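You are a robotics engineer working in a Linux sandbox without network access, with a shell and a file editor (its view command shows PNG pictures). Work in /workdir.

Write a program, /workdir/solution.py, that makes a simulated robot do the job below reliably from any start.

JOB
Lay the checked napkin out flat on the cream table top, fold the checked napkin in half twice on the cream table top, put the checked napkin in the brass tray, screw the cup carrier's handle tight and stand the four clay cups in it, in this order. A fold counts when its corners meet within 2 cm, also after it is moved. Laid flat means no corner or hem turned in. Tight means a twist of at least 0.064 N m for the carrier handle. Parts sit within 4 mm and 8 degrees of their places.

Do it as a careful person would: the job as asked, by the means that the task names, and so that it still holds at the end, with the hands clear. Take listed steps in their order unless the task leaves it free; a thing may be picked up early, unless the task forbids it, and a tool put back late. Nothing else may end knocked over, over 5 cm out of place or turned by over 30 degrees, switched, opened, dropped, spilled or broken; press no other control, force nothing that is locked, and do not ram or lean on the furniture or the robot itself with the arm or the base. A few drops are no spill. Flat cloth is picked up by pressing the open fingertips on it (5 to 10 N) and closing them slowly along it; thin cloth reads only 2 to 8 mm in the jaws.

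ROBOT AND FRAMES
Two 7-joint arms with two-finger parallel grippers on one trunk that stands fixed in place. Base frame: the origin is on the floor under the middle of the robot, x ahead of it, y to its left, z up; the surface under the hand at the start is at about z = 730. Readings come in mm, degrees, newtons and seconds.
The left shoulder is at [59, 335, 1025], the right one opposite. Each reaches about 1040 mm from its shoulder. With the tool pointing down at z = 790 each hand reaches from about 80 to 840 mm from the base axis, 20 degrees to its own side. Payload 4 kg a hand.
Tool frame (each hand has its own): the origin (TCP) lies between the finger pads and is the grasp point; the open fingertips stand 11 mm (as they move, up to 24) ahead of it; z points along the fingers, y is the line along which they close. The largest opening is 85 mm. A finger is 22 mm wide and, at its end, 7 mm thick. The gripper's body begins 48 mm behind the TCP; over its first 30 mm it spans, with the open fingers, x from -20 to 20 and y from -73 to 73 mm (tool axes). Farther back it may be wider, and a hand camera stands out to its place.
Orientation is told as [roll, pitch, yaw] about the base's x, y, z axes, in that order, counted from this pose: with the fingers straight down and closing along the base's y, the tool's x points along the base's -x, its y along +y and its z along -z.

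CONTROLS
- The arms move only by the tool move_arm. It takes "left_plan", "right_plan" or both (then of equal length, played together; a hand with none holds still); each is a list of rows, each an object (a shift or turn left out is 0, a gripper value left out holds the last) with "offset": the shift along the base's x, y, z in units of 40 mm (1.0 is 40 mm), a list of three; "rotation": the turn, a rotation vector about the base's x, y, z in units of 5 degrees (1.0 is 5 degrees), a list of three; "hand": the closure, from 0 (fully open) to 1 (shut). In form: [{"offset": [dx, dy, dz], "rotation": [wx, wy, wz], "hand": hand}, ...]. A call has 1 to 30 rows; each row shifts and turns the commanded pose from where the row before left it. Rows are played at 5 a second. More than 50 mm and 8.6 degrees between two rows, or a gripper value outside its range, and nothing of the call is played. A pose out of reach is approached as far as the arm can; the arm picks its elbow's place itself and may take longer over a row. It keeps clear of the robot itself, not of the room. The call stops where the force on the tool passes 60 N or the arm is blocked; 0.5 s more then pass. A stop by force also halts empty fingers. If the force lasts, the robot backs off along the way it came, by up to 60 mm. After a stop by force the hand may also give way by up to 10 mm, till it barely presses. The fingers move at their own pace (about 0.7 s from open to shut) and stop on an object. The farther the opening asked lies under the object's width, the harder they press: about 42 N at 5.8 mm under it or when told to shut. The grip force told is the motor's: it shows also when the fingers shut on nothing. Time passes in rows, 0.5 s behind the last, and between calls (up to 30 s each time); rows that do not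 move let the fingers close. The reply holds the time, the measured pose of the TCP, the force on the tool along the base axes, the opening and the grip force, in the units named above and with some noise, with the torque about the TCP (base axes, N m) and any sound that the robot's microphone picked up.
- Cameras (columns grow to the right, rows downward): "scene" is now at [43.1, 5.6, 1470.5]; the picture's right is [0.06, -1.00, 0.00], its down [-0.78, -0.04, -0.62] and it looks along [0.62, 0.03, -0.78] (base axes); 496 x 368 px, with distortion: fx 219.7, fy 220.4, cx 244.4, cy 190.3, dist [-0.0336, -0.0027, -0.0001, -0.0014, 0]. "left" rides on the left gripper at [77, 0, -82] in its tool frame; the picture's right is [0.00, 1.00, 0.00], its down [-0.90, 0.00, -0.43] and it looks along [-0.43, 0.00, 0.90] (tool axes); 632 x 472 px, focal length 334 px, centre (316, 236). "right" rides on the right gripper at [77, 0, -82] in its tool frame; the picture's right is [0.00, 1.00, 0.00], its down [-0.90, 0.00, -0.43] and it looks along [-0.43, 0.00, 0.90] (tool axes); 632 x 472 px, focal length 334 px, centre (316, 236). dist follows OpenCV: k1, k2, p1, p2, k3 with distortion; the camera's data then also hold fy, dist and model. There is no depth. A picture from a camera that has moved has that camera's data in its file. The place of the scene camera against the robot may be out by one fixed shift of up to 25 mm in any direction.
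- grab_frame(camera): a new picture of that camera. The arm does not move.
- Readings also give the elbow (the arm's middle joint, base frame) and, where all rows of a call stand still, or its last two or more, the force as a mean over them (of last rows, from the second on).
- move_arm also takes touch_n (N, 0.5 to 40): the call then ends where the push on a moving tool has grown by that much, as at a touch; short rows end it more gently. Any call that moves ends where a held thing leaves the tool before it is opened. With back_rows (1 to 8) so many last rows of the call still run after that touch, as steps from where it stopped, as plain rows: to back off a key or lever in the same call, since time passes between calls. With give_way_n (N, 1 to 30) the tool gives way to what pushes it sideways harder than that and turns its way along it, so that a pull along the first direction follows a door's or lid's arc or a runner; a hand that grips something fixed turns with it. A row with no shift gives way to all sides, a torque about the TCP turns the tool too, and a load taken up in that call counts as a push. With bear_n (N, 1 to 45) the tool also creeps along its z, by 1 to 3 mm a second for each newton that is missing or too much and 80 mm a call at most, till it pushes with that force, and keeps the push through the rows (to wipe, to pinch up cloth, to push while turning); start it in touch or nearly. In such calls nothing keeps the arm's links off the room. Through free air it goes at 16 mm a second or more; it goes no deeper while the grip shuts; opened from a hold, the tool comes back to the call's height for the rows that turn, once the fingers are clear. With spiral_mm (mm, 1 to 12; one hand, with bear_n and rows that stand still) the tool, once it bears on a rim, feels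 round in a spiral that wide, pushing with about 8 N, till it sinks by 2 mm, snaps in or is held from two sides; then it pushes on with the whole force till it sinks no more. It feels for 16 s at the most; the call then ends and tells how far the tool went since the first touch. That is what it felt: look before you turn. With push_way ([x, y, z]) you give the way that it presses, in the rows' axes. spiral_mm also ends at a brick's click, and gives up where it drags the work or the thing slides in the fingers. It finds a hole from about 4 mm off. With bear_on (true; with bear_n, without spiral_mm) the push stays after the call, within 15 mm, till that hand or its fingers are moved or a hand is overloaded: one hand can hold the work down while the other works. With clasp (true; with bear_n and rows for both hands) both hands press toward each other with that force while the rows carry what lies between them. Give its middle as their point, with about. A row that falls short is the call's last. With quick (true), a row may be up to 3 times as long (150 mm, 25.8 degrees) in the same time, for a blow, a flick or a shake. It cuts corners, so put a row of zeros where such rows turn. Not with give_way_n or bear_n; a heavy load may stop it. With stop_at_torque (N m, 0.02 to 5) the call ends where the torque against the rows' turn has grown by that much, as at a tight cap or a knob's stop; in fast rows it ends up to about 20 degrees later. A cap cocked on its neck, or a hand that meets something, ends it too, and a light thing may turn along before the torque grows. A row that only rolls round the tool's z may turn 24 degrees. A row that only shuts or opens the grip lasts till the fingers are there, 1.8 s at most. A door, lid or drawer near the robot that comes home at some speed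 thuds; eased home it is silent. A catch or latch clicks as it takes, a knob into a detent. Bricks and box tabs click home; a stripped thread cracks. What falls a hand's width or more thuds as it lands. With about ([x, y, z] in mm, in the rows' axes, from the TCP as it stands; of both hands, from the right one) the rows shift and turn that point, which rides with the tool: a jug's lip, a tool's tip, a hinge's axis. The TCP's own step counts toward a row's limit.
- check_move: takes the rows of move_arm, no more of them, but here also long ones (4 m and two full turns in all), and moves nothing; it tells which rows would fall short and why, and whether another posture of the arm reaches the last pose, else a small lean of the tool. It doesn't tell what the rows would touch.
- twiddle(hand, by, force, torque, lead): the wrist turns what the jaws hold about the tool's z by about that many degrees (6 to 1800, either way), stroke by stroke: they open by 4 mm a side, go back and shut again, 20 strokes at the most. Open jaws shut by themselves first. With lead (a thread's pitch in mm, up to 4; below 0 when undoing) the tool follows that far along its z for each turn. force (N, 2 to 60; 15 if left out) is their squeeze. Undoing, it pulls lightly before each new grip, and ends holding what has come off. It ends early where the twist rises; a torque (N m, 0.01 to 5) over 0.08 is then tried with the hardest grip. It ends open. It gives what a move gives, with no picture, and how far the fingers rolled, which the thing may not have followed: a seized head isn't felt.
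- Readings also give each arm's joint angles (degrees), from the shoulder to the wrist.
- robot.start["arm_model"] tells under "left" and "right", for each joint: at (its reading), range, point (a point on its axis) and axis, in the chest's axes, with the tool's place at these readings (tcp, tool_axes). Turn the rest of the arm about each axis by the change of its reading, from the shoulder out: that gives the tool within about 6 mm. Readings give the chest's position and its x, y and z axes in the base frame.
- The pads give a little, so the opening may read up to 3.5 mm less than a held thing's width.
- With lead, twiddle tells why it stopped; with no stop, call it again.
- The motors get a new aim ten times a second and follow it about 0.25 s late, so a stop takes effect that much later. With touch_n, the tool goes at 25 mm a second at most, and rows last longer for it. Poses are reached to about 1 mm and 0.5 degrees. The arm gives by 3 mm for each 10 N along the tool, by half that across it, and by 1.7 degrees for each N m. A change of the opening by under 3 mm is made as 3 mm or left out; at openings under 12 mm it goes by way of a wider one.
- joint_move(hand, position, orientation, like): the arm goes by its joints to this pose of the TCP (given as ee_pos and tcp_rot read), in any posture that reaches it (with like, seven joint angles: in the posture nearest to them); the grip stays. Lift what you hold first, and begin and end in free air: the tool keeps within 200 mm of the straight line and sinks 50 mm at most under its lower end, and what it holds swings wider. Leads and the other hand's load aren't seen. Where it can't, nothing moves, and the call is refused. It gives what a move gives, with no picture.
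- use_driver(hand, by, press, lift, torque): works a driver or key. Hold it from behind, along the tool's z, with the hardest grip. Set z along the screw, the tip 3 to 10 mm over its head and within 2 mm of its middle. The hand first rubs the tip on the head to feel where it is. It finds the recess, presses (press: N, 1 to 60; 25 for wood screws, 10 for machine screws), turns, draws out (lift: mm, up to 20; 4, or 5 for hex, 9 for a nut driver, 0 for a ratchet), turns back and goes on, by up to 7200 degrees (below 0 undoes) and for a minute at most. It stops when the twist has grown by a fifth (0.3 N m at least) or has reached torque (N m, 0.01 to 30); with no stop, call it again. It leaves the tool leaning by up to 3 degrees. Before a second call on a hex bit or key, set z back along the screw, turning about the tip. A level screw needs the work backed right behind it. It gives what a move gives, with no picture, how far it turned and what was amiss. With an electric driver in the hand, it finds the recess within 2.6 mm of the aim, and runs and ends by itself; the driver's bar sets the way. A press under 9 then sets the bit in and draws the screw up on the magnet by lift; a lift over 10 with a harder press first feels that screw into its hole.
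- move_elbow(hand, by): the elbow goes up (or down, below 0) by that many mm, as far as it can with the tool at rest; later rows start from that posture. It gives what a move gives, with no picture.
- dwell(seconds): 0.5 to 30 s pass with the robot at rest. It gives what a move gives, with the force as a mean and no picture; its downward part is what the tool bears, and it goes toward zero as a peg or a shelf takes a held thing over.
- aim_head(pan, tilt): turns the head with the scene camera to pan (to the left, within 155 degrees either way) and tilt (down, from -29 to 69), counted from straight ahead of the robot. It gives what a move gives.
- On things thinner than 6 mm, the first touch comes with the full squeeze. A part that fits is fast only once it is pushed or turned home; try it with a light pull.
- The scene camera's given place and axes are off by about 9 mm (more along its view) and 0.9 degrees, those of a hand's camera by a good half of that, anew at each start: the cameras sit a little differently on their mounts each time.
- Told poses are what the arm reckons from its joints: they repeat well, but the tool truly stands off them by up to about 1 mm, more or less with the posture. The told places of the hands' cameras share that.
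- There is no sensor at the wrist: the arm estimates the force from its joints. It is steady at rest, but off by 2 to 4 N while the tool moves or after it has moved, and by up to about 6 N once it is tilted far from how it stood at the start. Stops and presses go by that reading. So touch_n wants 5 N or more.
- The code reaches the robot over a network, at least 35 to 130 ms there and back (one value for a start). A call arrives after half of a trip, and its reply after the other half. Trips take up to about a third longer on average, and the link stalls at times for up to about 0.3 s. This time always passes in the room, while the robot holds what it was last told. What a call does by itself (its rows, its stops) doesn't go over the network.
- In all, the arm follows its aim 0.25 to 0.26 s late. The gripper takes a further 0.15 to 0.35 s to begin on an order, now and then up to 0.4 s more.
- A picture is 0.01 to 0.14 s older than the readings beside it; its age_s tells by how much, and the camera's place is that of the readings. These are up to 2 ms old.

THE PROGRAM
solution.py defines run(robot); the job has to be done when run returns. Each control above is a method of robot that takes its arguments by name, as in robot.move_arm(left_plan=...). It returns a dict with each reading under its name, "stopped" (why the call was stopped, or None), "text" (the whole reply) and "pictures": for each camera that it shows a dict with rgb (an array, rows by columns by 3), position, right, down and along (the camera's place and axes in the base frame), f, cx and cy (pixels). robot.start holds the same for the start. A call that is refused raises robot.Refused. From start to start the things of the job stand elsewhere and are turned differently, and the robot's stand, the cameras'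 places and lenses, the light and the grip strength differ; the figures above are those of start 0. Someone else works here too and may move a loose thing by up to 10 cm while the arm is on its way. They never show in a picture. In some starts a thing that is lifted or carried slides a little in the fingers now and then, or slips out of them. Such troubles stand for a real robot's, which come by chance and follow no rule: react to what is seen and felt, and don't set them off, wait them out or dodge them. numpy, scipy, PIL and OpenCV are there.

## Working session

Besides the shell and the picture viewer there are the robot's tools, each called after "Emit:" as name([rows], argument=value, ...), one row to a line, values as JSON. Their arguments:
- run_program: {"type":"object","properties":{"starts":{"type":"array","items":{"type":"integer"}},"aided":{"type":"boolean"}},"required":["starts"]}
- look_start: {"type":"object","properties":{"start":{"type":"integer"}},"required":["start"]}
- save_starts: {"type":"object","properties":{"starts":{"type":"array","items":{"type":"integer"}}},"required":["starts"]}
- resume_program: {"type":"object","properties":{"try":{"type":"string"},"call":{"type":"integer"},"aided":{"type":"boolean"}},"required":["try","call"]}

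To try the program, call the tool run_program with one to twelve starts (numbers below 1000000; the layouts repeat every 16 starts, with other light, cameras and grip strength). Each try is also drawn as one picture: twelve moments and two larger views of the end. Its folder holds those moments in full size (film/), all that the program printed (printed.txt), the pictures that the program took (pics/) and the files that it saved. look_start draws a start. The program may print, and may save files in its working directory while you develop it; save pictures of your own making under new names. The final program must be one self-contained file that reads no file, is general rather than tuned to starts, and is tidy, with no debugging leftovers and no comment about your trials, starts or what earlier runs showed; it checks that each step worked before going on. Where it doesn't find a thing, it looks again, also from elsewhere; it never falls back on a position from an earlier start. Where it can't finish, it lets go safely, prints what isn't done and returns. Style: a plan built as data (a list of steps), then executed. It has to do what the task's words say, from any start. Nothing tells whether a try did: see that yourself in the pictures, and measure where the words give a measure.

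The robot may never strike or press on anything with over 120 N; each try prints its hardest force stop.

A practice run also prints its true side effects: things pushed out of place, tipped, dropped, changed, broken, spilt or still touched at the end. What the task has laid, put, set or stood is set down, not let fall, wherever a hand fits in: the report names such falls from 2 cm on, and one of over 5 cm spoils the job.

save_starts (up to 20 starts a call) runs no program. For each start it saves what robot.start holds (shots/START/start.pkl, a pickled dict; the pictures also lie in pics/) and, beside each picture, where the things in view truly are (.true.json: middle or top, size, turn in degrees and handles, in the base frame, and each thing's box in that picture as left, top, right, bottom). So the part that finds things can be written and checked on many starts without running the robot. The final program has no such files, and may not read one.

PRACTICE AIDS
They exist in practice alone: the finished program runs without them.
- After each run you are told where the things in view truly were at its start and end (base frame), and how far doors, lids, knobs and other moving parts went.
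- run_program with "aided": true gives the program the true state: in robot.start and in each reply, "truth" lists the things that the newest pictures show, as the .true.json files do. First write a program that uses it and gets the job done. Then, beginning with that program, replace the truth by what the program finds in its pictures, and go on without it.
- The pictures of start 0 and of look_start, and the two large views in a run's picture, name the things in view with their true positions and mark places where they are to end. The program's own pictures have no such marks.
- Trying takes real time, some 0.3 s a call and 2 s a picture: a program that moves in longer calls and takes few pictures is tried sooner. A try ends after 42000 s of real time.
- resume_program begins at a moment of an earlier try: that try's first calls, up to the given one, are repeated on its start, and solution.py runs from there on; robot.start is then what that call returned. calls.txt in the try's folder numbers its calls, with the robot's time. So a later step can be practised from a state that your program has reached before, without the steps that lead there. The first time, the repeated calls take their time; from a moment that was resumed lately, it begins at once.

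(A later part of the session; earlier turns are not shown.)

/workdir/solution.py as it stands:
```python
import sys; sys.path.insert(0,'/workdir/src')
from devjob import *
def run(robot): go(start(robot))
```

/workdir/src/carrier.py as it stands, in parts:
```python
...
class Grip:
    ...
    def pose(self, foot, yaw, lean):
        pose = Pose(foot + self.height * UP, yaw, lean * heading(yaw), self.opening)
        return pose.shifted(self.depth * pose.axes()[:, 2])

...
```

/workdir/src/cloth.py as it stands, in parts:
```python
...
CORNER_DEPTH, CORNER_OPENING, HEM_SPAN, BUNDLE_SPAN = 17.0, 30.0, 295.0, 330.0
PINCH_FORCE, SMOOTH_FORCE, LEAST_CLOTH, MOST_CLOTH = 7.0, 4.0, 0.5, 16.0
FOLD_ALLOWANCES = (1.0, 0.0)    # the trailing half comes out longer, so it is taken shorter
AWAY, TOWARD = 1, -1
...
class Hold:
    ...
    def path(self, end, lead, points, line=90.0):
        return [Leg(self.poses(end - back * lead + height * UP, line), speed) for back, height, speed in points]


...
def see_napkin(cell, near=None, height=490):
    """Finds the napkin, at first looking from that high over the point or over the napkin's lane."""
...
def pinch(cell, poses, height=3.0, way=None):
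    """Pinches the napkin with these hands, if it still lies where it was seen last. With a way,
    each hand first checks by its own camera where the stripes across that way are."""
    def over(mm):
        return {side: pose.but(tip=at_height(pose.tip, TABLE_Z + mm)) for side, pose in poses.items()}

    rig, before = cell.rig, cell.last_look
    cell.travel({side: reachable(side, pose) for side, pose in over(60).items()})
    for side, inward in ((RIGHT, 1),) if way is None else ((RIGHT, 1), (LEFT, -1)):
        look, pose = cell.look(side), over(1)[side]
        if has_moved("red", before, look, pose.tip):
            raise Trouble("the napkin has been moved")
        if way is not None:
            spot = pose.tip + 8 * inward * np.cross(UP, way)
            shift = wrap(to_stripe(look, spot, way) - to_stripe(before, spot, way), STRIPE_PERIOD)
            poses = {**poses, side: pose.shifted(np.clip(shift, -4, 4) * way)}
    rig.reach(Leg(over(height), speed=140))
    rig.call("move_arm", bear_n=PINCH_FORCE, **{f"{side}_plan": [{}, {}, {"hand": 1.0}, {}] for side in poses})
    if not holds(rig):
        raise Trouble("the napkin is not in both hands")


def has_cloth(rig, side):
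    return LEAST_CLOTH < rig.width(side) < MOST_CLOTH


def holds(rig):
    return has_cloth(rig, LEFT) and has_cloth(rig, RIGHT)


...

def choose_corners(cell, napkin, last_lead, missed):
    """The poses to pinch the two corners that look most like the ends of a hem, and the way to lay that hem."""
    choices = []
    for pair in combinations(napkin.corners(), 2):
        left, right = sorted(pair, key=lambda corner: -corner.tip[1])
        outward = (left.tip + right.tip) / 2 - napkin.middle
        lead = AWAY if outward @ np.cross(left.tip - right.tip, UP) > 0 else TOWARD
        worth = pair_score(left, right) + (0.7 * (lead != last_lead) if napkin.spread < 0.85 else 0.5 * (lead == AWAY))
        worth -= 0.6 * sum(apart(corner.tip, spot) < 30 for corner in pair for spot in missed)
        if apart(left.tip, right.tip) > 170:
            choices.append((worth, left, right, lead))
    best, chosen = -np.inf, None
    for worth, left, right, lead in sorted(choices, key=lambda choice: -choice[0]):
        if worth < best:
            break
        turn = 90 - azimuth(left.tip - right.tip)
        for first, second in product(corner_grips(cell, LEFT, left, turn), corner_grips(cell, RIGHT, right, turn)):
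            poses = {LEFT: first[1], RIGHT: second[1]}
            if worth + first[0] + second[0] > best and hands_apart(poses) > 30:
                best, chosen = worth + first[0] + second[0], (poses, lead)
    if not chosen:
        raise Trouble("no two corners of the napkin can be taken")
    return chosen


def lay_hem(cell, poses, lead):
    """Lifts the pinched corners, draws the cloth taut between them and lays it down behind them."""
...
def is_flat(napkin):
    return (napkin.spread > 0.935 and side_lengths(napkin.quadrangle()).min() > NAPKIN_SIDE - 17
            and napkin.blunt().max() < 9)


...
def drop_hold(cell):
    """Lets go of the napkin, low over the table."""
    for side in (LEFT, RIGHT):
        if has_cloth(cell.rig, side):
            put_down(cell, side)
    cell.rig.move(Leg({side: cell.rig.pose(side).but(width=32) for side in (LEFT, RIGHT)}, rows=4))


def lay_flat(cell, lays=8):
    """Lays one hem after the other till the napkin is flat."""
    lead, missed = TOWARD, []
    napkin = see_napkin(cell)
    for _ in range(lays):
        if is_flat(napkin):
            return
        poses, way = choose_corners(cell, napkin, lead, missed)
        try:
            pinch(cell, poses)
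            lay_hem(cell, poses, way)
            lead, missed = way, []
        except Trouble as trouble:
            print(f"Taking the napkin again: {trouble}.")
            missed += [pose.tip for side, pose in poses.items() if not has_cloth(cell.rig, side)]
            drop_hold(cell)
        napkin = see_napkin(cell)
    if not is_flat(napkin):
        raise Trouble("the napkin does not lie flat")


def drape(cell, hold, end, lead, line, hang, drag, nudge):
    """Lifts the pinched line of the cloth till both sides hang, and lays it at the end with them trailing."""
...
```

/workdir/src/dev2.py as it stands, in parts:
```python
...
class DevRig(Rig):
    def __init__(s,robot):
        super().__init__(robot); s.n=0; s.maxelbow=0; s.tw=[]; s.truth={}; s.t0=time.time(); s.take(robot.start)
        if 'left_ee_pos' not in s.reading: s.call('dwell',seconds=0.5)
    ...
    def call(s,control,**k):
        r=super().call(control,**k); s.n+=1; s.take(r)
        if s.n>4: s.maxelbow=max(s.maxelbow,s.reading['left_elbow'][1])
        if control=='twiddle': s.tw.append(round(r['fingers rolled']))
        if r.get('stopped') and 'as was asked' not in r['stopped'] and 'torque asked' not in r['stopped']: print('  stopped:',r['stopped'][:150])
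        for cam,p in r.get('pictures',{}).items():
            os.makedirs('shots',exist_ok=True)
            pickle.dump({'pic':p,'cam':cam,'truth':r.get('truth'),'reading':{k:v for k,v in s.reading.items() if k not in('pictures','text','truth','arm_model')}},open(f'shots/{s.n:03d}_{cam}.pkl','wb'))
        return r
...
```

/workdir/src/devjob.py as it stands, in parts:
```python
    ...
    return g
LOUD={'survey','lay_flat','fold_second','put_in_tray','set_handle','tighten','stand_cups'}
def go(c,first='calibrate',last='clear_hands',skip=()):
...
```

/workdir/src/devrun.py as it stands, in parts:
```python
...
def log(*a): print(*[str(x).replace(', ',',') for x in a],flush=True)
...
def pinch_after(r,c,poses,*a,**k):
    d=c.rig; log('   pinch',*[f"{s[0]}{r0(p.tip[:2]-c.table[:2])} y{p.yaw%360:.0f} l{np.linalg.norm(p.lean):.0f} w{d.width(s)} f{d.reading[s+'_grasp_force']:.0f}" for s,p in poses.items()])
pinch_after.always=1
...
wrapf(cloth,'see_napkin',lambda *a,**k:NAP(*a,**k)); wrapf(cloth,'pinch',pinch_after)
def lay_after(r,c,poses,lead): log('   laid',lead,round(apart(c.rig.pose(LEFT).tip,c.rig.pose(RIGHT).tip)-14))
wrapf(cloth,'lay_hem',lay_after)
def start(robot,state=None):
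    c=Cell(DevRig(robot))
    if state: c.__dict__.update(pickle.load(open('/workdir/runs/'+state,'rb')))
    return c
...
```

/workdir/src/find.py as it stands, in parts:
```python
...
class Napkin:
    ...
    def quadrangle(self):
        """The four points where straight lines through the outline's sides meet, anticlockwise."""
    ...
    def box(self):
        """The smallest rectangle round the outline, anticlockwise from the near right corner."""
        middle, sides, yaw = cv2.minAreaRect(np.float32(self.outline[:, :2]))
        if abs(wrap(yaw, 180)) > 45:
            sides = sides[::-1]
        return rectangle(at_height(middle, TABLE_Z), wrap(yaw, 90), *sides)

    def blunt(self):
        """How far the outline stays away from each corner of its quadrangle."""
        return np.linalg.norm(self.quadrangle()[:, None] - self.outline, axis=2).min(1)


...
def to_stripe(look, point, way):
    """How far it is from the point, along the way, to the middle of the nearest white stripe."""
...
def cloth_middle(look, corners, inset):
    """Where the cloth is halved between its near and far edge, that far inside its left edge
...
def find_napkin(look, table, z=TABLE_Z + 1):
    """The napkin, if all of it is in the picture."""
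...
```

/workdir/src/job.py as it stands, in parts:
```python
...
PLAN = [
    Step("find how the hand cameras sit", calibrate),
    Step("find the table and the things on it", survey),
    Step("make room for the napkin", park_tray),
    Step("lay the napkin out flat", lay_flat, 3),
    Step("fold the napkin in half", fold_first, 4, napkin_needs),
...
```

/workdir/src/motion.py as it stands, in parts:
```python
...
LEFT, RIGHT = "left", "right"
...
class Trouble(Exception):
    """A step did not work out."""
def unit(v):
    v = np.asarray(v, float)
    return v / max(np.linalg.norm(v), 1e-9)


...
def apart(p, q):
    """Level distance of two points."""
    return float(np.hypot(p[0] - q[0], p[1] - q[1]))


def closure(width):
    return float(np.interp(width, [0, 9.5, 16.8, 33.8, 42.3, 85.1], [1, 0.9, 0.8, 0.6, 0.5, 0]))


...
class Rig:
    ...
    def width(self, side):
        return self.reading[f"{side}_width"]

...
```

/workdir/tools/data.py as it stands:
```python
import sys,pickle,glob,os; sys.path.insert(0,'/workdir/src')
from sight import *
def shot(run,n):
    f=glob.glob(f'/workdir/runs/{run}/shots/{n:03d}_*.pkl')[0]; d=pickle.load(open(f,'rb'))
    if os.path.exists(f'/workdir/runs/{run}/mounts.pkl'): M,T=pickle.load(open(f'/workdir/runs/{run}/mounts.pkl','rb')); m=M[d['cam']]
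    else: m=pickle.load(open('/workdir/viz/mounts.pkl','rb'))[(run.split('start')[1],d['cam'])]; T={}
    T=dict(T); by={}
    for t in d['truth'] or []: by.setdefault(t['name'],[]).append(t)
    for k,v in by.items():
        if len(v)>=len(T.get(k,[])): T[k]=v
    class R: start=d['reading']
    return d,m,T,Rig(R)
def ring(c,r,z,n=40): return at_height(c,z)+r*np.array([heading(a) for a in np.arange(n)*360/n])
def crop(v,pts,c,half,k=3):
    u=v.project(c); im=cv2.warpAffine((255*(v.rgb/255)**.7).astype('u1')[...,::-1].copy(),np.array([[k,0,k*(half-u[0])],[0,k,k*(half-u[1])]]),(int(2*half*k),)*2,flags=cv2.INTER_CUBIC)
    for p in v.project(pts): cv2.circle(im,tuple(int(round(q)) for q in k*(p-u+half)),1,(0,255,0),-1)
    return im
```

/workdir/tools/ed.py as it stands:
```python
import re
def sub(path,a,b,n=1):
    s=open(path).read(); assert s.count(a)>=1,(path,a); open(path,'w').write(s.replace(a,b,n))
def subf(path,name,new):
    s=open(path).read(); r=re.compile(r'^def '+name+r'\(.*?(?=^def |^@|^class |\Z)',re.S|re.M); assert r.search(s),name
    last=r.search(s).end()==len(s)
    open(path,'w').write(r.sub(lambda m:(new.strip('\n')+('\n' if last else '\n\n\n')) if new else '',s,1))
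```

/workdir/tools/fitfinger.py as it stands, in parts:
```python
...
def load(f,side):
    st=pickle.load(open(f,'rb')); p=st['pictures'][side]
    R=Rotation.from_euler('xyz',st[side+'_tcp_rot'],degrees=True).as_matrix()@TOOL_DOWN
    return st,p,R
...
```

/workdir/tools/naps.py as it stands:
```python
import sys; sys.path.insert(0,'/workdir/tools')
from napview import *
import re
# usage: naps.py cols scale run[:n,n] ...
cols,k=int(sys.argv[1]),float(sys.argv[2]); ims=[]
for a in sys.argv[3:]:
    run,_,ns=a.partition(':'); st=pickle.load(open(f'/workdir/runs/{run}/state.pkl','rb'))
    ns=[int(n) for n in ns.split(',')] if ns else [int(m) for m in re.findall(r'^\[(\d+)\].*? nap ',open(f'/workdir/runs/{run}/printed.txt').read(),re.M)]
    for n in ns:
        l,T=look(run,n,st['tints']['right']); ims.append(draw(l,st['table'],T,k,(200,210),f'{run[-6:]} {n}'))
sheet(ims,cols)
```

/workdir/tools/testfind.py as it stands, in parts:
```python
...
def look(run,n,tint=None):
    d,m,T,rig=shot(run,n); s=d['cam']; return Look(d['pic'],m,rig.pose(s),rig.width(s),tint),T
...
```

View /workdir/viz/a.png

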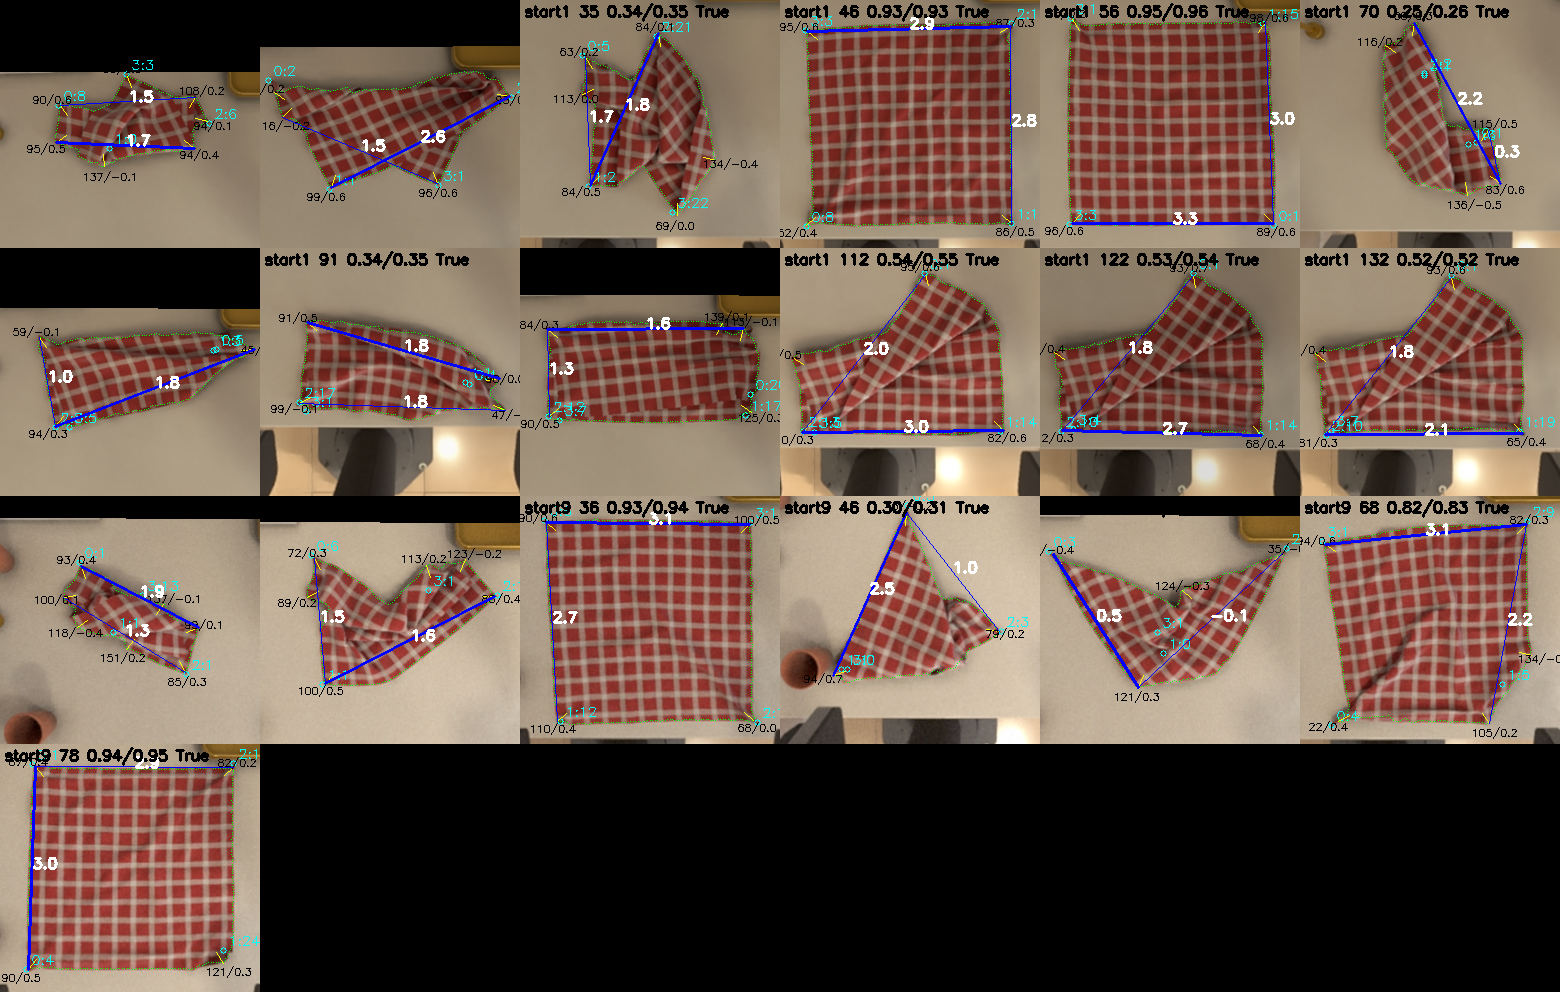

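```bash
cd /workdir; ls runs/046_start1; sed -n 26,32p runs/046_start1/calls.txt | cut -c1-250; python3 - <<'E'
import glob,re
import numpy as np
rows=[]
for f in sorted(glob.glob('/workdir/runs/0[2-4]*/printed.txt')):
    for l in open(f):
        if 'pinch l' in l:
            rows+=[(float(w),int(g),f.split('/')[3]) for w,g in re.findall(r'w([\d.]+) f(\d+)',l)]
import collections
h=collections.defaultdict(list)
for w,g,r in rows: h[round(w*3)/3].append(g)
for w in sorted(h): print(f'{w:.1f}',sorted(h[w]))
E
for r in 015_start3 016_start3 017_start3; do echo == $r; tail -n 14 runs/$r/printed.txt | cut -c1-200; done; cat runs/017_start3/solution.py | head -40
```

```text
calls.txt
film
film.png
mounts.pkl
pics
printed.txt
shots
solution.py
state.pkl
states
26 69.8 s move_arm
27 69.9 s grab_frame
28 71.0 s move_arm
29 77.2 s move_arm
30 78.4 s move_arm
31 80.8 s move_arm
32 85.0 s move_arm
1.0 [38]
1.3 [4, 31, 34]
1.7 [0, 3, 8, 30, 30, 33, 34, 34, 34, 38, 39, 39, 39]
2.0 [4, 4, 5, 6, 12, 28, 28, 30, 30, 31, 31, 32, 32, 32, 32, 32, 32, 32, 32, 33, 34, 34, 34, 34, 39]
2.3 [3, 3, 4, 4, 5, 5, 5, 6, 6, 6, 6, 6, 6, 6, 7, 7, 7, 8, 10, 11, 12, 28, 32, 32, 32, 32, 32, 32, 33, 34, 34]
2.7 [3, 4, 4, 5, 5, 5, 5, 6, 6, 6, 6, 6, 6, 7, 7, 8, 8, 10, 11, 14, 14, 32, 32, 32, 32]
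3.0 [4, 4, 4, 5, 5, 5, 6, 6, 6, 6, 7, 7, 10, 12, 13]
3.3 [5, 8, 10, 11, 11, 31]
3.7 [6, 6, 8, 11, 31]
4.0 [8, 11, 12]
4.3 [8]
5.0 [5]
6.0 [5, 15, 33]
6.3 [30, 31]
6.7 [16, 16, 21]
7.0 [17]
29.3 [0, 0, 0]
30.0 [0, 0, 0, 0, 0, 0, 0, 0]
30.3 [0, 0, 0, 0]
30.7 [0, 0, 0]
== 015_start3
[3] t=120.1 rt=94 pinched: L[538,-19,732] y271 l0 w1.7 F[0,1,6] j3=30 ey=54 R[542,-329,732] y270 l0 w1.7 F[-1,1,7] j3=0 ey=-335 nap[[688,-2,743],[693,-336,741],[384,-341,735],[387,-7,731]] 0.89
[6] t=126.4 rt=154 hang: L[703,-235,895] y180 l29 w1.7 F[1,-1,1] j3=15 ey=67 R[391,-235,897] y180 l0 w1.7 F[0,2,0] j3=16 ey=-283 nap[[713,-260,743],[380,-245,741],[380,-224,737],[711,-242,736]] 0.1
[9] t=133.7 rt=196 fold1: L[540,210,1029] y180 l0 w22.7 F[1,0,0] j3=17 ey=259 R[500,-140,1030] y180 l0 w85.1 F[-1,1,0] j3=16 ey=-241 nap[[717,-152,747],[383,-157,744],[379,-157,731],[714,-151,736]] 0.
[11] t=150.1 rt=343 pinched: L[550,1,732] y270 l1 w2.5 F[0,0,7] j3=31 ey=63 R[550,-143,732] y90 l0 w6.7 F[-1,-1,8] j3=30 ey=-129 nap[[706,-153,747],[398,-160,744],[392,-159,731],[704,-153,736]] 0.46
[14] t=154.7 rt=386 hang: L[375,34,896] y270 l0 w2.0 F[-1,-1,2] j3=39 ey=146 R[375,-113,895] y90 l0 w6.7 F[0,1,1] j3=39 ey=-193 nap[[416,-121,740],[354,-126,745],[374,-66,732],[386,-70,730]] 0.11
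[17] t=162.3 rt=437 fold2: L[540,209,1029] y270 l0 w22.1 F[0,0,2] j3=39 ey=213 R[500,-80,1030] y90 l0 w85.1 F[-1,1,0] j3=38 ey=-170 nap[[455,-117,731],[457,-129,734],[403,-24,743],[435,-73,745]] 0.29
[23] t=176.0 rt=510 pinched: L[585,70,731] y270 l0 w0.0 F[-2,1,7] j3=29 ey=100 R[586,-75,732] y90 l0 w6.7 F[0,0,7] j3=31 ey=-97 nap[[469,-125,731],[472,-133,743],[404,-26,743],[436,-77,735]] 0.28
== 016_start3
above t 137.0 [(28.8, 0.2, np.float64(734.5), 2.7), (30.5, 0.0, np.float64(735.0), 0.4)] 
bear t 137.8 [(28.8, 0.1, np.float64(733.4), 2.5), (30.5, 0.0, np.float64(732.5), 1.6)] 
20 t 139.2 [(18.8, 0.7, np.float64(732.3), 6.3), (20.4, 0.2, np.float64(732.2), 7.7)] 
10 t 140.6 [(8.4, 3.9, np.float64(732.3), 7.4), (8.1, 7.6, np.float64(732.4), 7.4)] 
0 t 146.1 [(8.4, 4.0, np.float64(732.3), 7.3), (8.1, 6.9, np.float64(732.3), 7.5)] 
wait t 147.3 [(8.4, 4.1, np.float64(732.3), 7.3), (8.1, 7.1, np.float64(732.3), 7.6)] 
again t 149.4 [(2.0, 32.0, np.float64(734.0), 8.6), (7.3, 17.7, np.float64(732.3), 8.7)] 
up t 151.0 [(1.7, 32.0, np.float64(925.9), 0.5), (7.3, 17.7, np.float64(926.0), -0.1)] 
[11] t=151.0 rt=217 up: L[547,4,926] y270 l0 w1.7 F[0,-3,0] j3=36 ey=105 R[547,-144,926] y90 l0 w7.3 F[0,3,0] j3=37 ey=-167 nap[[575,-143,771],[529,-152,775],[506,19,731],[589,2,734]] 0.1
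== 017_start3
(-110, 20, 30, [0]) t 139.2 [(2.0, 32.1, 732.3, 7.7), (2.0, 31.6, 732.5, 7.0)]
   up t 140.0 [(2.0, 32.1, 762.8, -0.6), (2.0, 31.8, 762.5, -1.1)]
(110, -20, 30, [15, 0]) t 151.5 [(3.9, 3.6, 732.4, 7.0), (6.7, 9.2, 732.3, 7.3)]
  SHORT by 6 
   up t 152.8 [(1.7, 31.7, 759.0, 0.4), (6.4, 8.7, 759.3, 1.0)]
(-55, -20, 40, [0]) t 158.9 [(2.5, 31.9, 732.2, 6.7), (2.8, 31.5, 732.3, 6.4)]
   up t 159.7 [(2.5, 31.4, 761.0, 0.8), (2.8, 31.7, 761.3, -0.9)]
(55, 20, 40, [27, 14, 0]) t 171.6 [(2.5, 6.5, 732.3, 7.0), (3.6, 5.8, 732.1, 6.8)]
   up t 172.4 [(2.5, 6.6, 760.4, 1.1), (3.1, 3.3, 760.0, 0.7)]
(0, 20, 30, [15, 0]) t 183.3 [(6.4, 5.5, 732.5, 7.3), (2.5, 32.2, 732.3, 8.4)]
   up t 185.1 [(2.0, 31.6, 925.1, 0.7), (2.5, 32.1, 925.5, -1.5)]
[26] t=185.1 rt=553 up: L[547,2,925] y290 l0 w2.0 F[0,0,1] j3=36 ey=102 R[546,-143,926] y110 l0 w2.5 F[0,1,-2] j3=29 ey=-187 nap[[552,-159,794],[516,-144,766],[529,-142,750],[547,-153,787]] 0.06
import sys; sys.path.insert(0,'/workdir/src')
from exp import *
def run(robot):
    d=DevRig(robot); d.pic('scene')
    def pair(c,az,span,turn,width=None):
        u=heading(az); return {s:reachable(s,Pose(c+sg*u*span/2,az+t,width=width),u) for s,sg,t in((LEFT,1,turn[0]),(RIGHT,-1,turn[1]))}
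    def st(tag):
        r=d.reading; print(tag,'t',r['time_s'],[(r[s+'_width'],r[s+'_grasp_force'],float(round(d.pose(s).tip[2],1)),r[s+'_wrist_force'][2]) for s in(LEFT,RIGHT)])
    def raw(hands,**k):
        rows=[{'hand':closure(w)} for w in hands]; d.call('move_arm',left_plan=rows,right_plan=rows,**k)
    cs=d.corners(); b=cs.mean(0); a=b+[0,167,0]; az=90; span=143; c0=(a+b)/2
    for dx,tw,w,steps,up in((-110,20,30,[0],35),(110,-20,30,[15,0],35),(-55,-20,40,[0],35),(55,20,40,[27,14,0],35),(0,20,30,[15,0],200)):
        c=c0+[dx,0,0]; turn=(180+tw,tw)
        d.move(Leg(pair(at_height(c,Z+35),az,span,turn,w)),Leg(pair(at_height(c,Z+3),az,span,turn,w),speed=140))
        raw([w,w]+steps,bear_n=7); st(f'{dx,tw,w,steps}')
        d.move(Leg(pair(at_height(c,Z+up),az,span,turn),speed=200)); st('   up'); d.pic(RIGHT)
        if up<100: d.move(Leg(pair(at_height(c,Z+2),az,span,turn),speed=200),Leg(pair(at_height(c,Z+2),az,span,turn,w+20)),Leg(pair(at_height(c,Z+35),az,span,turn)))
    d.pic(LEFT); d.show('up')
```

```bash
cd /workdir; cat runs/016_start3/solution.py | tail -22; for r in 046_start1 046_start9 041_start16; do python3 - $r <<'E'
import sys,re
r=sys.argv[1]; L=[l.split() for l in open(f'/workdir/runs/{r}/calls.txt')]; L=[l for l in L if l and l[0].isdigit()]
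t={int(l[0]):float(l[1]) for l in L}; k={int(l[0]):l[3] for l in L}
d=[round(t[n]-t[n-1],1) for n in sorted(t) if n>12 and k[n]=='move_arm' and k[n-1]=='move_arm' and k[n-2]=='grab_frame' and k[n-3] in('move_arm','grab_frame') and k.get(n-4)!='move_arm' ]
p=re.findall(r'pinch l.*? w([\d.]+) f(\d+) r.*? w([\d.]+) f(\d+)',open(f'/workdir/runs/{r}/printed.txt').read())
print(r,d,p)
E
done
```

```text
import sys; sys.path.insert(0,'/workdir/src')
from exp import *
def run(robot):
    d=DevRig(robot); d.pic('scene')
    T=at_height(d.thing('cream table top')['top'],0)
    def P(x,y,z): return T+[x,y,Z+z]
    def pair(c,az,span,turn,width=None):
        u=heading(az); return {s:reachable(s,Pose(c+sg*u*span/2,az+t,width=width),u) for s,sg,t in((LEFT,1,turn[0]),(RIGHT,-1,turn[1]))}
    def st(tag):
        r=d.reading; print(tag,'t',r['time_s'],[(r[s+'_width'],r[s+'_grasp_force'],round(d.pose(s).tip[2],1),r[s+'_wrist_force'][2]) for s in(LEFT,RIGHT)],r['text'].split('time_s')[0][:300].replace('\n',' '))
    def raw(hands,**k):
        rows=[{'hand':closure(w)} for w in hands]; d.call('move_arm',left_plan=rows,right_plan=rows,**k)
    cs=d.corners(); b=cs.mean(0); a=b+[0,167,0]; az=90; span=147; turn=(180,0); c=(a+b)/2
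    d.move(Leg(pair(at_height(c,Z+60),az,span,turn,30)),Leg(pair(at_height(c,Z+5),az,span,turn,30),speed=140)); st('above')
    raw([30],bear_n=7); st('bear')
    raw([20],bear_n=7); st('20')
    raw([10],bear_n=7); st('10')
    raw([0],bear_n=7); st('0')
    raw([0,0,0]); st('wait')
    if max(d.width(LEFT),d.width(RIGHT))>4:
        raw([12,0],bear_n=7); st('again')
    d.move(Leg(pair(at_height(c,Z+200),az,span,turn),speed=200)); st('up'); d.pic(RIGHT); d.pic('scene'); d.show('up')
046_start1 [6.1, 6.2, 6.2, 6.2, 6.2, 6.1, 6.1, 1.9, 6.1, 6.1] [('3.5', '8', '2.9', '7'), ('1.3', '4', '1.6', '34'), ('2.4', '7', '1.6', '34'), ('2.4', '7', '1.9', '34'), ('2.9', '4', '5.1', '5'), ('3.5', '11', '2.9', '13'), ('2.4', '6', '1.9', '34'), ('4.0', '8', '2.4', '6'), ('1.9', '33', '1.3', '34'), ('2.9', '4', '2.9', '6'), ('2.9', '4', '2.9', '7')]
046_start9 [6.2, 6.2, 6.2, 6.2, 6.1, 6.2] [('3.1', '6', '2.9', '10'), ('2.3', '6', '2.1', '28'), ('2.1', '28', '1.6', '0'), ('3.6', '6', '2.3', '6'), ('2.3', '28', '3.1', '6'), ('2.3', '4', '2.3', '3')]
041_start16 [6.2, 6.2, 6.2, 1.6, 1.6, 1.6] [('2.8', '6', '2.5', '14'), ('1.6', '39', '2.8', '5'), ('1.6', '39', '1.9', '4'), ('7.1', '17', '6.8', '21'), ('1.6', '39', '1.6', '38')]
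```

```bash
cd /workdir
python3 - <<'E'
import sys; sys.path.insert(0,'tools')
from ed import *
sub('src/cloth.py','''    rig.call("move_arm", bear_n=PINCH_FORCE, **{f"{side}_plan": [{}, {}, {"hand": 1.0}, {}] for side in poses})
    if not holds(rig):
        raise Trouble("the napkin is not in both hands")
''','''    rig.call("move_arm", bear_n=PINCH_FORCE, **{f"{side}_plan": [{}] * 4 for side in poses})
    rig.call("move_arm", **{f"{side}_plan": [{"hand": 1.0}] for side in poses})
    firm_up(rig)
    if not holds(rig):
        raise Trouble("the napkin is not in both hands")


def firm_up(rig):
    """Jaws that stopped on the cloth before it gave way hold it weakly, so they ease off and shut again."""
    for _ in range(3):
        weak = [side for side in (LEFT, RIGHT) if has_cloth(rig, side) and rig.reading[f"{side}_grasp_force"] < FIRM_GRIP]
        if weak:
            rig.call("move_arm", **{f"{side}_plan": [{"hand": closure(rig.width(side) + 3.5)}, {"hand": 1.0}] for side in weak})
''')
sub('src/cloth.py','PINCH_FORCE, SMOOTH_FORCE, LEAST_CLOTH, MOST_CLOTH = 7.0, 4.0, 0.5, 16.0','PINCH_FORCE, SMOOTH_FORCE, FIRM_GRIP = 7.0, 4.0, 15.0\nLEAST_CLOTH, MOST_CLOTH = 0.5, 16.0')
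# tabu for pairs that did not help
subf('src/cloth.py','lay_flat','''
def lay_flat(cell, lays=8):
    """Lays one hem after the other till the napkin is flat, and shuns the spots where that did not help."""
    lead, shunned = TOWARD, []
    napkin = see_napkin(cell)
    for _ in range(lays):
        if is_flat(napkin):
            return
        poses, way = choose_corners(cell, napkin, lead, shunned)
        try:
            pinch(cell, poses)
            lay_hem(cell, poses, way)
            lead, shunned = way, [cell.rig.pose(side).tip for side in poses]
        except Trouble as trouble:
            print(f"Taking the napkin again: {trouble}.")
            shunned += [pose.tip for side, pose in poses.items() if not has_cloth(cell.rig, side)]
            drop_hold(cell)
        before, napkin = napkin, see_napkin(cell)
        shunned = shunned if napkin.spread < before.spread + 0.1 else []
    if not is_flat(napkin):
        raise Trouble("the napkin does not lie flat")
''')
sub('src/cloth.py','def choose_corners(cell, napkin, last_lead, missed):','def choose_corners(cell, napkin, last_lead, shunned):')
sub('src/cloth.py','worth -= 0.6 * sum(apart(corner.tip, spot) < 30 for corner in pair for spot in missed)','worth -= 0.7 * sum(apart(corner.tip, spot) < 40 for corner in pair for spot in shunned) ** 2')
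sub('src/dev2.py',"        if control=='twiddle'","        if control=='move_arm' and any(p[-1].get('hand')==1.0 and len(p)<3 for q,p in k.items() if q.endswith('_plan')): s.grips.append(f\"{r['time_s']%100:.1f}:\"+'/'.join(f\"{r[a+'_width']},{r[a+'_grasp_force']:.0f},{r[a+'_wrist_force'][2]:.0f}\" for a in(LEFT,RIGHT)))\n        if control=='twiddle'")
sub('src/dev2.py',"s.tw=[];","s.tw=[]; s.grips=[];")
sub('src/devrun.py',"""w{d.width(s)} f{d.reading[s+'_grasp_force']:.0f}" for s,p in poses.items()])""","""" for s,p in poses.items()],*d.grips[-4:]); d.grips=[]""")
sub('src/devrun.py',"round(apart(c.rig.pose(LEFT).tip,c.rig.pose(RIGHT).tip)-14))","round(apart(c.rig.pose(LEFT).tip,c.rig.pose(RIGHT).tip)-14),f'rt{time.time()-c.rig.t0:.0f}')")
E
cat > solution.py <<'E'
import sys; sys.path.insert(0,'/workdir/src')
from devjob import *
def run(robot):
    c=start(robot); f=cloth.firm_up; bad=[0]
    def g(rig):
        f(rig); bad[0]+=min(rig.reading[s+'_grasp_force'] for s in(LEFT,RIGHT))<12
        if bad[0]>=2: log(rig.grips); sys.exit()
    cloth.firm_up=g
    job.PLAN[4]=replace(job.PLAN[4],tries=1); job.PLAN[5]=replace(job.PLAN[5],tries=1)
    go(c,last='put_in_tray')
E
```

```text
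(no output)
```

Emit:
run_program(starts=[1], aided=true)

```text
start 1: the program ran to its end; ended at 156 s after 64 calls; force stops 0; side effects: none; picture: runs/047_start1/film.png
truly, at the start (base frame, mm): checked napkin middle [676.0, -50.0, 746.0], its own corners [[720.0, 58.0, 738.0], [650.0, -24.0, 730.0], [648.0, -169.0, 757.0], [760.0, -65.0, 732.0]], 19% lying open; cream table top top [670.0, 10.0, 730.0], turned -90.0 degrees; tea tray top [555.0, -289.0, 734.0], turned -81.0 degrees; cup carrier middle [465.0, 384.0, 753.0], turned 96.0 degrees; clay tea cup middle [615.0, 265.0, 762.0], turned -154.0 degrees; clay tea cup middle [611.0, 405.0, 762.0], turned 141.0 degrees; clay tea cup middle [710.0, 442.0, 762.0], turned -91.0 degrees; clay tea cup middle [715.0, 275.0, 762.0], turned -89.0 degrees; carrier handle middle [674.0, 161.0, 793.0], turned -57.0 degrees; brass tray middle [555.0, -289.0, 741.0], turned -81.0 degrees
truly, at the end (base frame, mm): checked napkin middle [529.0, -16.0, 735.0], its own corners [[454.0, -107.0, 731.0], [468.0, -28.0, 730.0], [412.0, -47.0, 734.0], [459.0, -110.0, 735.0]], 30% lying open; cream table top top [670.0, 10.0, 730.0], turned -90.0 degrees; tea tray top [854.0, -335.0, 734.0], turned -90.0 degrees; cup carrier middle [465.0, 384.0, 753.0], turned 96.0 degrees; clay tea cup middle [615.0, 265.0, 762.0], turned -154.0 degrees; clay tea cup middle [611.0, 405.0, 762.0], turned 141.0 degrees; clay tea cup middle [710.0, 442.0, 762.0], turned -91.0 degrees; clay tea cup middle [715.0, 275.0, 762.0], turned -89.0 degrees; carrier handle middle [674.0, 161.0, 793.0], turned -57.0 degrees; carrier leaflet middle [863.0, 215.0, 863.0], turned -88.0 degrees
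truly, parts that move: microwave turntable turns from 0 (shut) to 90 (open) degrees: 0 at the start, 0 to 0 on the way, 0 at the end; microwave door turns from 0 (shut) to 100 (open) degrees: 0 at the start, 0 to 0 on the way, 0 at the end
[6] t=20 rt=52 done survey
[14] nap 0.19 s[106,211,92,198] b[16,25,1,8] | 0.2
   pinch l[35,35] y218 l0  r[48,-164] y151 l0  48.3:3.5,8,6/4.5,10,8 51.2:2.9,34,3/1.9,34,2
   laid 1 330 rt463
[27] nap 0.37 s[226,417,180,136] b[16,47,6,8] | 0.39
   pinch l[-108,-36] y160 l0  r[17,-298] y237 l12  81.2:1.9,8,7/1.6,35,8 83.0:1.6,34,1/1.6,34,8
   laid -1 300 rt737
[40] nap 0.94 s[324,327,322,319] b[1,7,2,1] | 0.95 diag 473/455 [[33,60,6],[-298,41,2],[-292,-283,2],[33,-271,3]]
[40] t=98 rt=745 done lay_flat
   pinch l[-130,40] y270 l0  r[-130,-265] y270 l0  10.7:3.5,4,8/3.5,4,9 13.3:1.9,34,0/1.9,32,-0
[52] nap 0.48 s[338,161,329,161] b[9,3,4,4] | top-bot far[1,0][10,1,5] near[2,3][9,-4,5] len 333/334
   pinch l[-122,-14] y270 l0  r[-122,-151] y90 l0  39.6:3.2,6,9/6.7,19,6 41.4:2.4,34,3/6.7,19,6
[63] nap 0.29 s[195,168,177,196] b[29,4,0,15] | 0.3
Could not fold the napkin in half again: its edges do not meet.
Not done: fold the napkin in half again; draw the tray up.
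elbow room 164
```

```bash
cd /workdir; ls runs/047_start1/shots | tr '\n' ' '; python3 tools/naps.py 3 1.1 047_start1:40,52,63
```

```text
004_right.pkl 006_left.pkl 008_right.pkl 010_right.pkl 014_right.pkl 016_right.pkl 027_right.pkl 029_right.pkl 040_right.pkl 042_right.pkl 043_left.pkl 052_right.pkl 054_right.pkl 055_left.pkl 063_right.pkl 
```

View /workdir/viz/a.png

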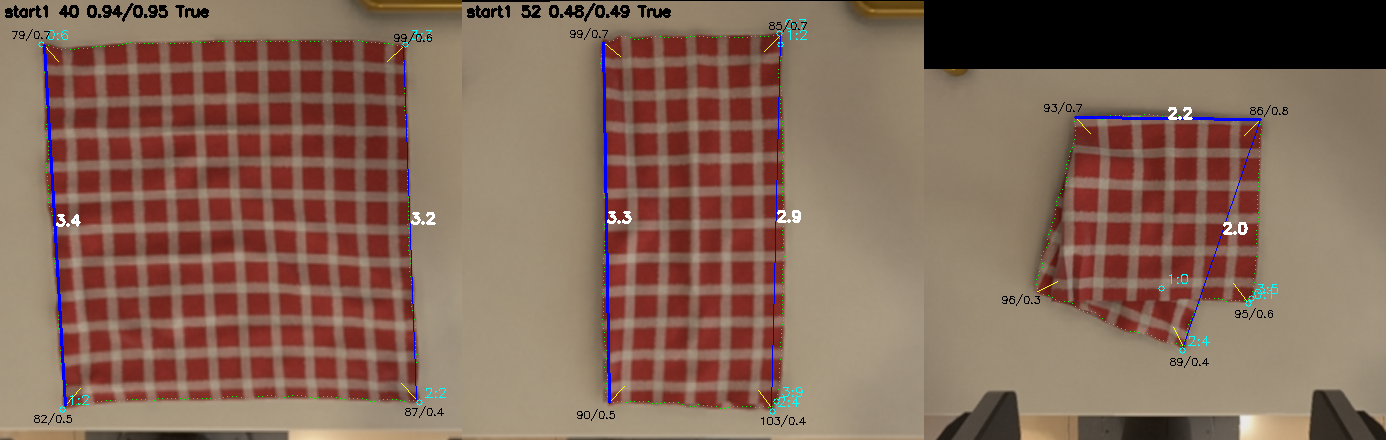

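```bash
cd /workdir
cat > /tmp/t.py <<'E'
import sys; sys.path.insert(0,'/workdir/tools')
from testfind import *
for run,n in (('027_start4',56),('028_start5',57),('041_start16',56),('043_start16',22),('047_start1',52)):
    st=pickle.load(open(f'/workdir/runs/{run}/state.pkl','rb')); l,T=look(run,n,st['tints']['right']); nap=find_napkin(l,st['table'],732); q=nap.quadrangle()
    k=np.array(T['checked napkin'][0]['own_corners']); along=unit(q[2]-q[3]); L=cloth_middle(l,q,17); R=cloth_middle(l,q,-17)
    f=sorted(k,key=lambda p:-p[0]); far=sorted(f[:2],key=lambda p:p[2]); near=sorted(f[2:],key=lambda p:p[2])
    s=((far[1]-far[0]+near[1]-near[0])/2)@along; mt=(far[1]+near[1])/2
    b=nap.box()
    print(run,'s',round(s,1),'perp',round(2*(R-L)@along*167/130,1),'outline',round(2*(R-(q[0]+q[1])/2)@along*167/150,1),'R-truetop',round((R-mt)@along,1),'L-outl',round((L-(q[2]+q[3])/2)@along,1))
for run,n in (('027_start4',47),('028_start5',47),('041_start16',46),('041_start16',36),('047_start1',40),('046_start1',46),('046_start1',56),('046_start9',36),('046_start9',78),('026_start3',54),('026_start7',42)):
    st=pickle.load(open(f'/workdir/runs/{run}/state.pkl','rb')); l,T=look(run,n,st['tints']['right']); nap=find_napkin(l,st['table'],732); q=nap.quadrangle()
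    k=np.array(T['checked napkin'][0]['own_corners']); k=np.array([min(k,key=lambda p:apart(p,c)) for c in q]); sh=lambda q:round((apart(q[0],q[2])-apart(q[1],q[3]))/2**.5,1)
    print(run,n,'shear seen',sh(q),'true',sh(k),round(nap.spread,2),np.round(nap.blunt()))
E
python3 /tmp/t.py
```

```text
027_start4 s 7.5 perp 7.5 outline 7.1 R-truetop -1.4 L-outl -0.1
028_start5 s 8.0 perp 13.4 outline 9.4 R-truetop -0.5 L-outl -1.2
041_start16 s 7.1 perp 7.0 outline -0.2 R-truetop -1.2 L-outl 0.2
043_start16 s -8.5 perp -3.8 outline -11.0 R-truetop 0.7 L-outl -0.6
047_start1 s 9.5 perp 6.4 outline 7.8 R-truetop -1.0 L-outl -1.9
027_start4 47 shear seen 2.9 true 9.1 0.96 [3. 8. 2. 3.]
028_start5 47 shear seen 2.6 true 3.0 0.95 [2. 1. 1. 2.]
041_start16 46 shear seen 9.1 true 8.9 0.95 [5. 2. 1. 5.]
041_start16 36 shear seen 12.5 true 15.5 0.93 [3. 4. 3. 6.]
047_start1 40 shear seen 10.1 true 12.5 0.94 [1. 7. 2. 1.]
046_start1 46 shear seen 1.8 true -5.9 0.92 [1. 6. 7. 3.]
046_start1 56 shear seen 2.1 true 13.4 0.94 [5. 5. 3. 7.]
046_start9 36 shear seen 7.6 true 21.0 0.93 [2. 5. 6. 5.]
046_start9 78 shear seen -4.4 true -29.0 0.93 [17.  2.  3.  4.]
026_start3 54 shear seen 4.2 true 8.5 0.95 [5. 0. 4. 5.]
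026_start7 42 shear seen -10.3 true -10.1 0.95 [1. 0. 3. 4.]
```

```bash
cd /workdir; cat > /tmp/t.py <<'E'
import sys; sys.path.insert(0,'/workdir/tools')
from testfind import *
def margins(look,corners):
    near_right, far_right, far_left, near_left = corners; m=[]
    for share in (0.3,0.5,0.7):
        near, far = near_right + share * (near_left - near_right), far_right + share * (far_left - far_right)
        way = unit(far - near)
        m+=[to_stripe(look, far - 48 * way, -way) - to_stripe(look, near + 48 * way, way)]
    return np.round(m).astype(int).tolist()
for run,n in (('027_start4',37),('027_start4',47),('028_start5',37),('028_start5',47),('041_start16',46),('041_start16',36),('047_start1',40),('046_start1',46),('046_start1',56),('046_start9',36),('046_start9',78),('026_start3',54),('026_start7',42)):
    st=pickle.load(open(f'/workdir/runs/{run}/state.pkl','rb')); l,T=look(run,n,st['tints']['right']); nap=find_napkin(l,st['table'],732); q=nap.quadrangle()
    k=np.array(T['checked napkin'][0]['own_corners']); idx=[int(np.argmin([apart(p,c) for p in k])) for c in q]; k=k[idx]; sh=lambda q:round((apart(q[0],q[2])-apart(q[1],q[3]))/2**.5,1)
    print(run,n,idx,'shear',sh(q),sh(k),'far-near',margins(l,q),'left-right',margins(l,np.roll(q,-1,0)))
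E
python3 /tmp/t.py
```

```text
027_start4 37 [2, 3, 0, 1] shear 2.4 12.5 far-near [10, 8, 8] left-right [10, 10, 11]
027_start4 47 [2, 3, 0, 1] shear 2.9 9.1 far-near [7, 6, 6] left-right [9, 9, 9]
028_start5 37 [2, 3, 0, 1] shear 9.5 13.0 far-near [8, 6, 8] left-right [12, 9, 12]
028_start5 47 [2, 3, 0, 1] shear 2.6 3.0 far-near [7, 7, 6] left-right [11, 8, 9]
041_start16 46 [2, 3, 0, 1] shear 9.1 8.9 far-near [8, 9, 9] left-right [10, 10, 9]
041_start16 36 [2, 3, 0, 1] shear 12.5 15.5 far-near [12, 12, 13] left-right [11, 11, 12]
047_start1 40 [2, 3, 0, 1] shear 10.1 12.5 far-near [10, 9, 11] left-right [8, 6, 8]
046_start1 46 [1, 2, 3, 0] shear 1.8 -5.9 far-near [-7, -6, -4] left-right [8, 8, 7]
046_start1 56 [0, 1, 2, 3] shear 2.1 13.4 far-near [-9, -9, -11] left-right [-9, -9, -9]
046_start9 36 [2, 3, 0, 1] shear 7.6 21.0 far-near [8, 7, 9] left-right [9, 6, 9]
046_start9 78 [1, 2, 3, 0] shear -4.4 -29.0 far-near [-10, -9, -9] left-right [7, 7, 8]
026_start3 54 [2, 3, 0, 1] shear 4.2 8.5 far-near [8, 8, 8] left-right [9, 8, 8]
026_start7 42 [1, 2, 3, 0] shear -10.3 -10.1 far-near [-13, -9, -9] left-right [8, 7, 7]
```

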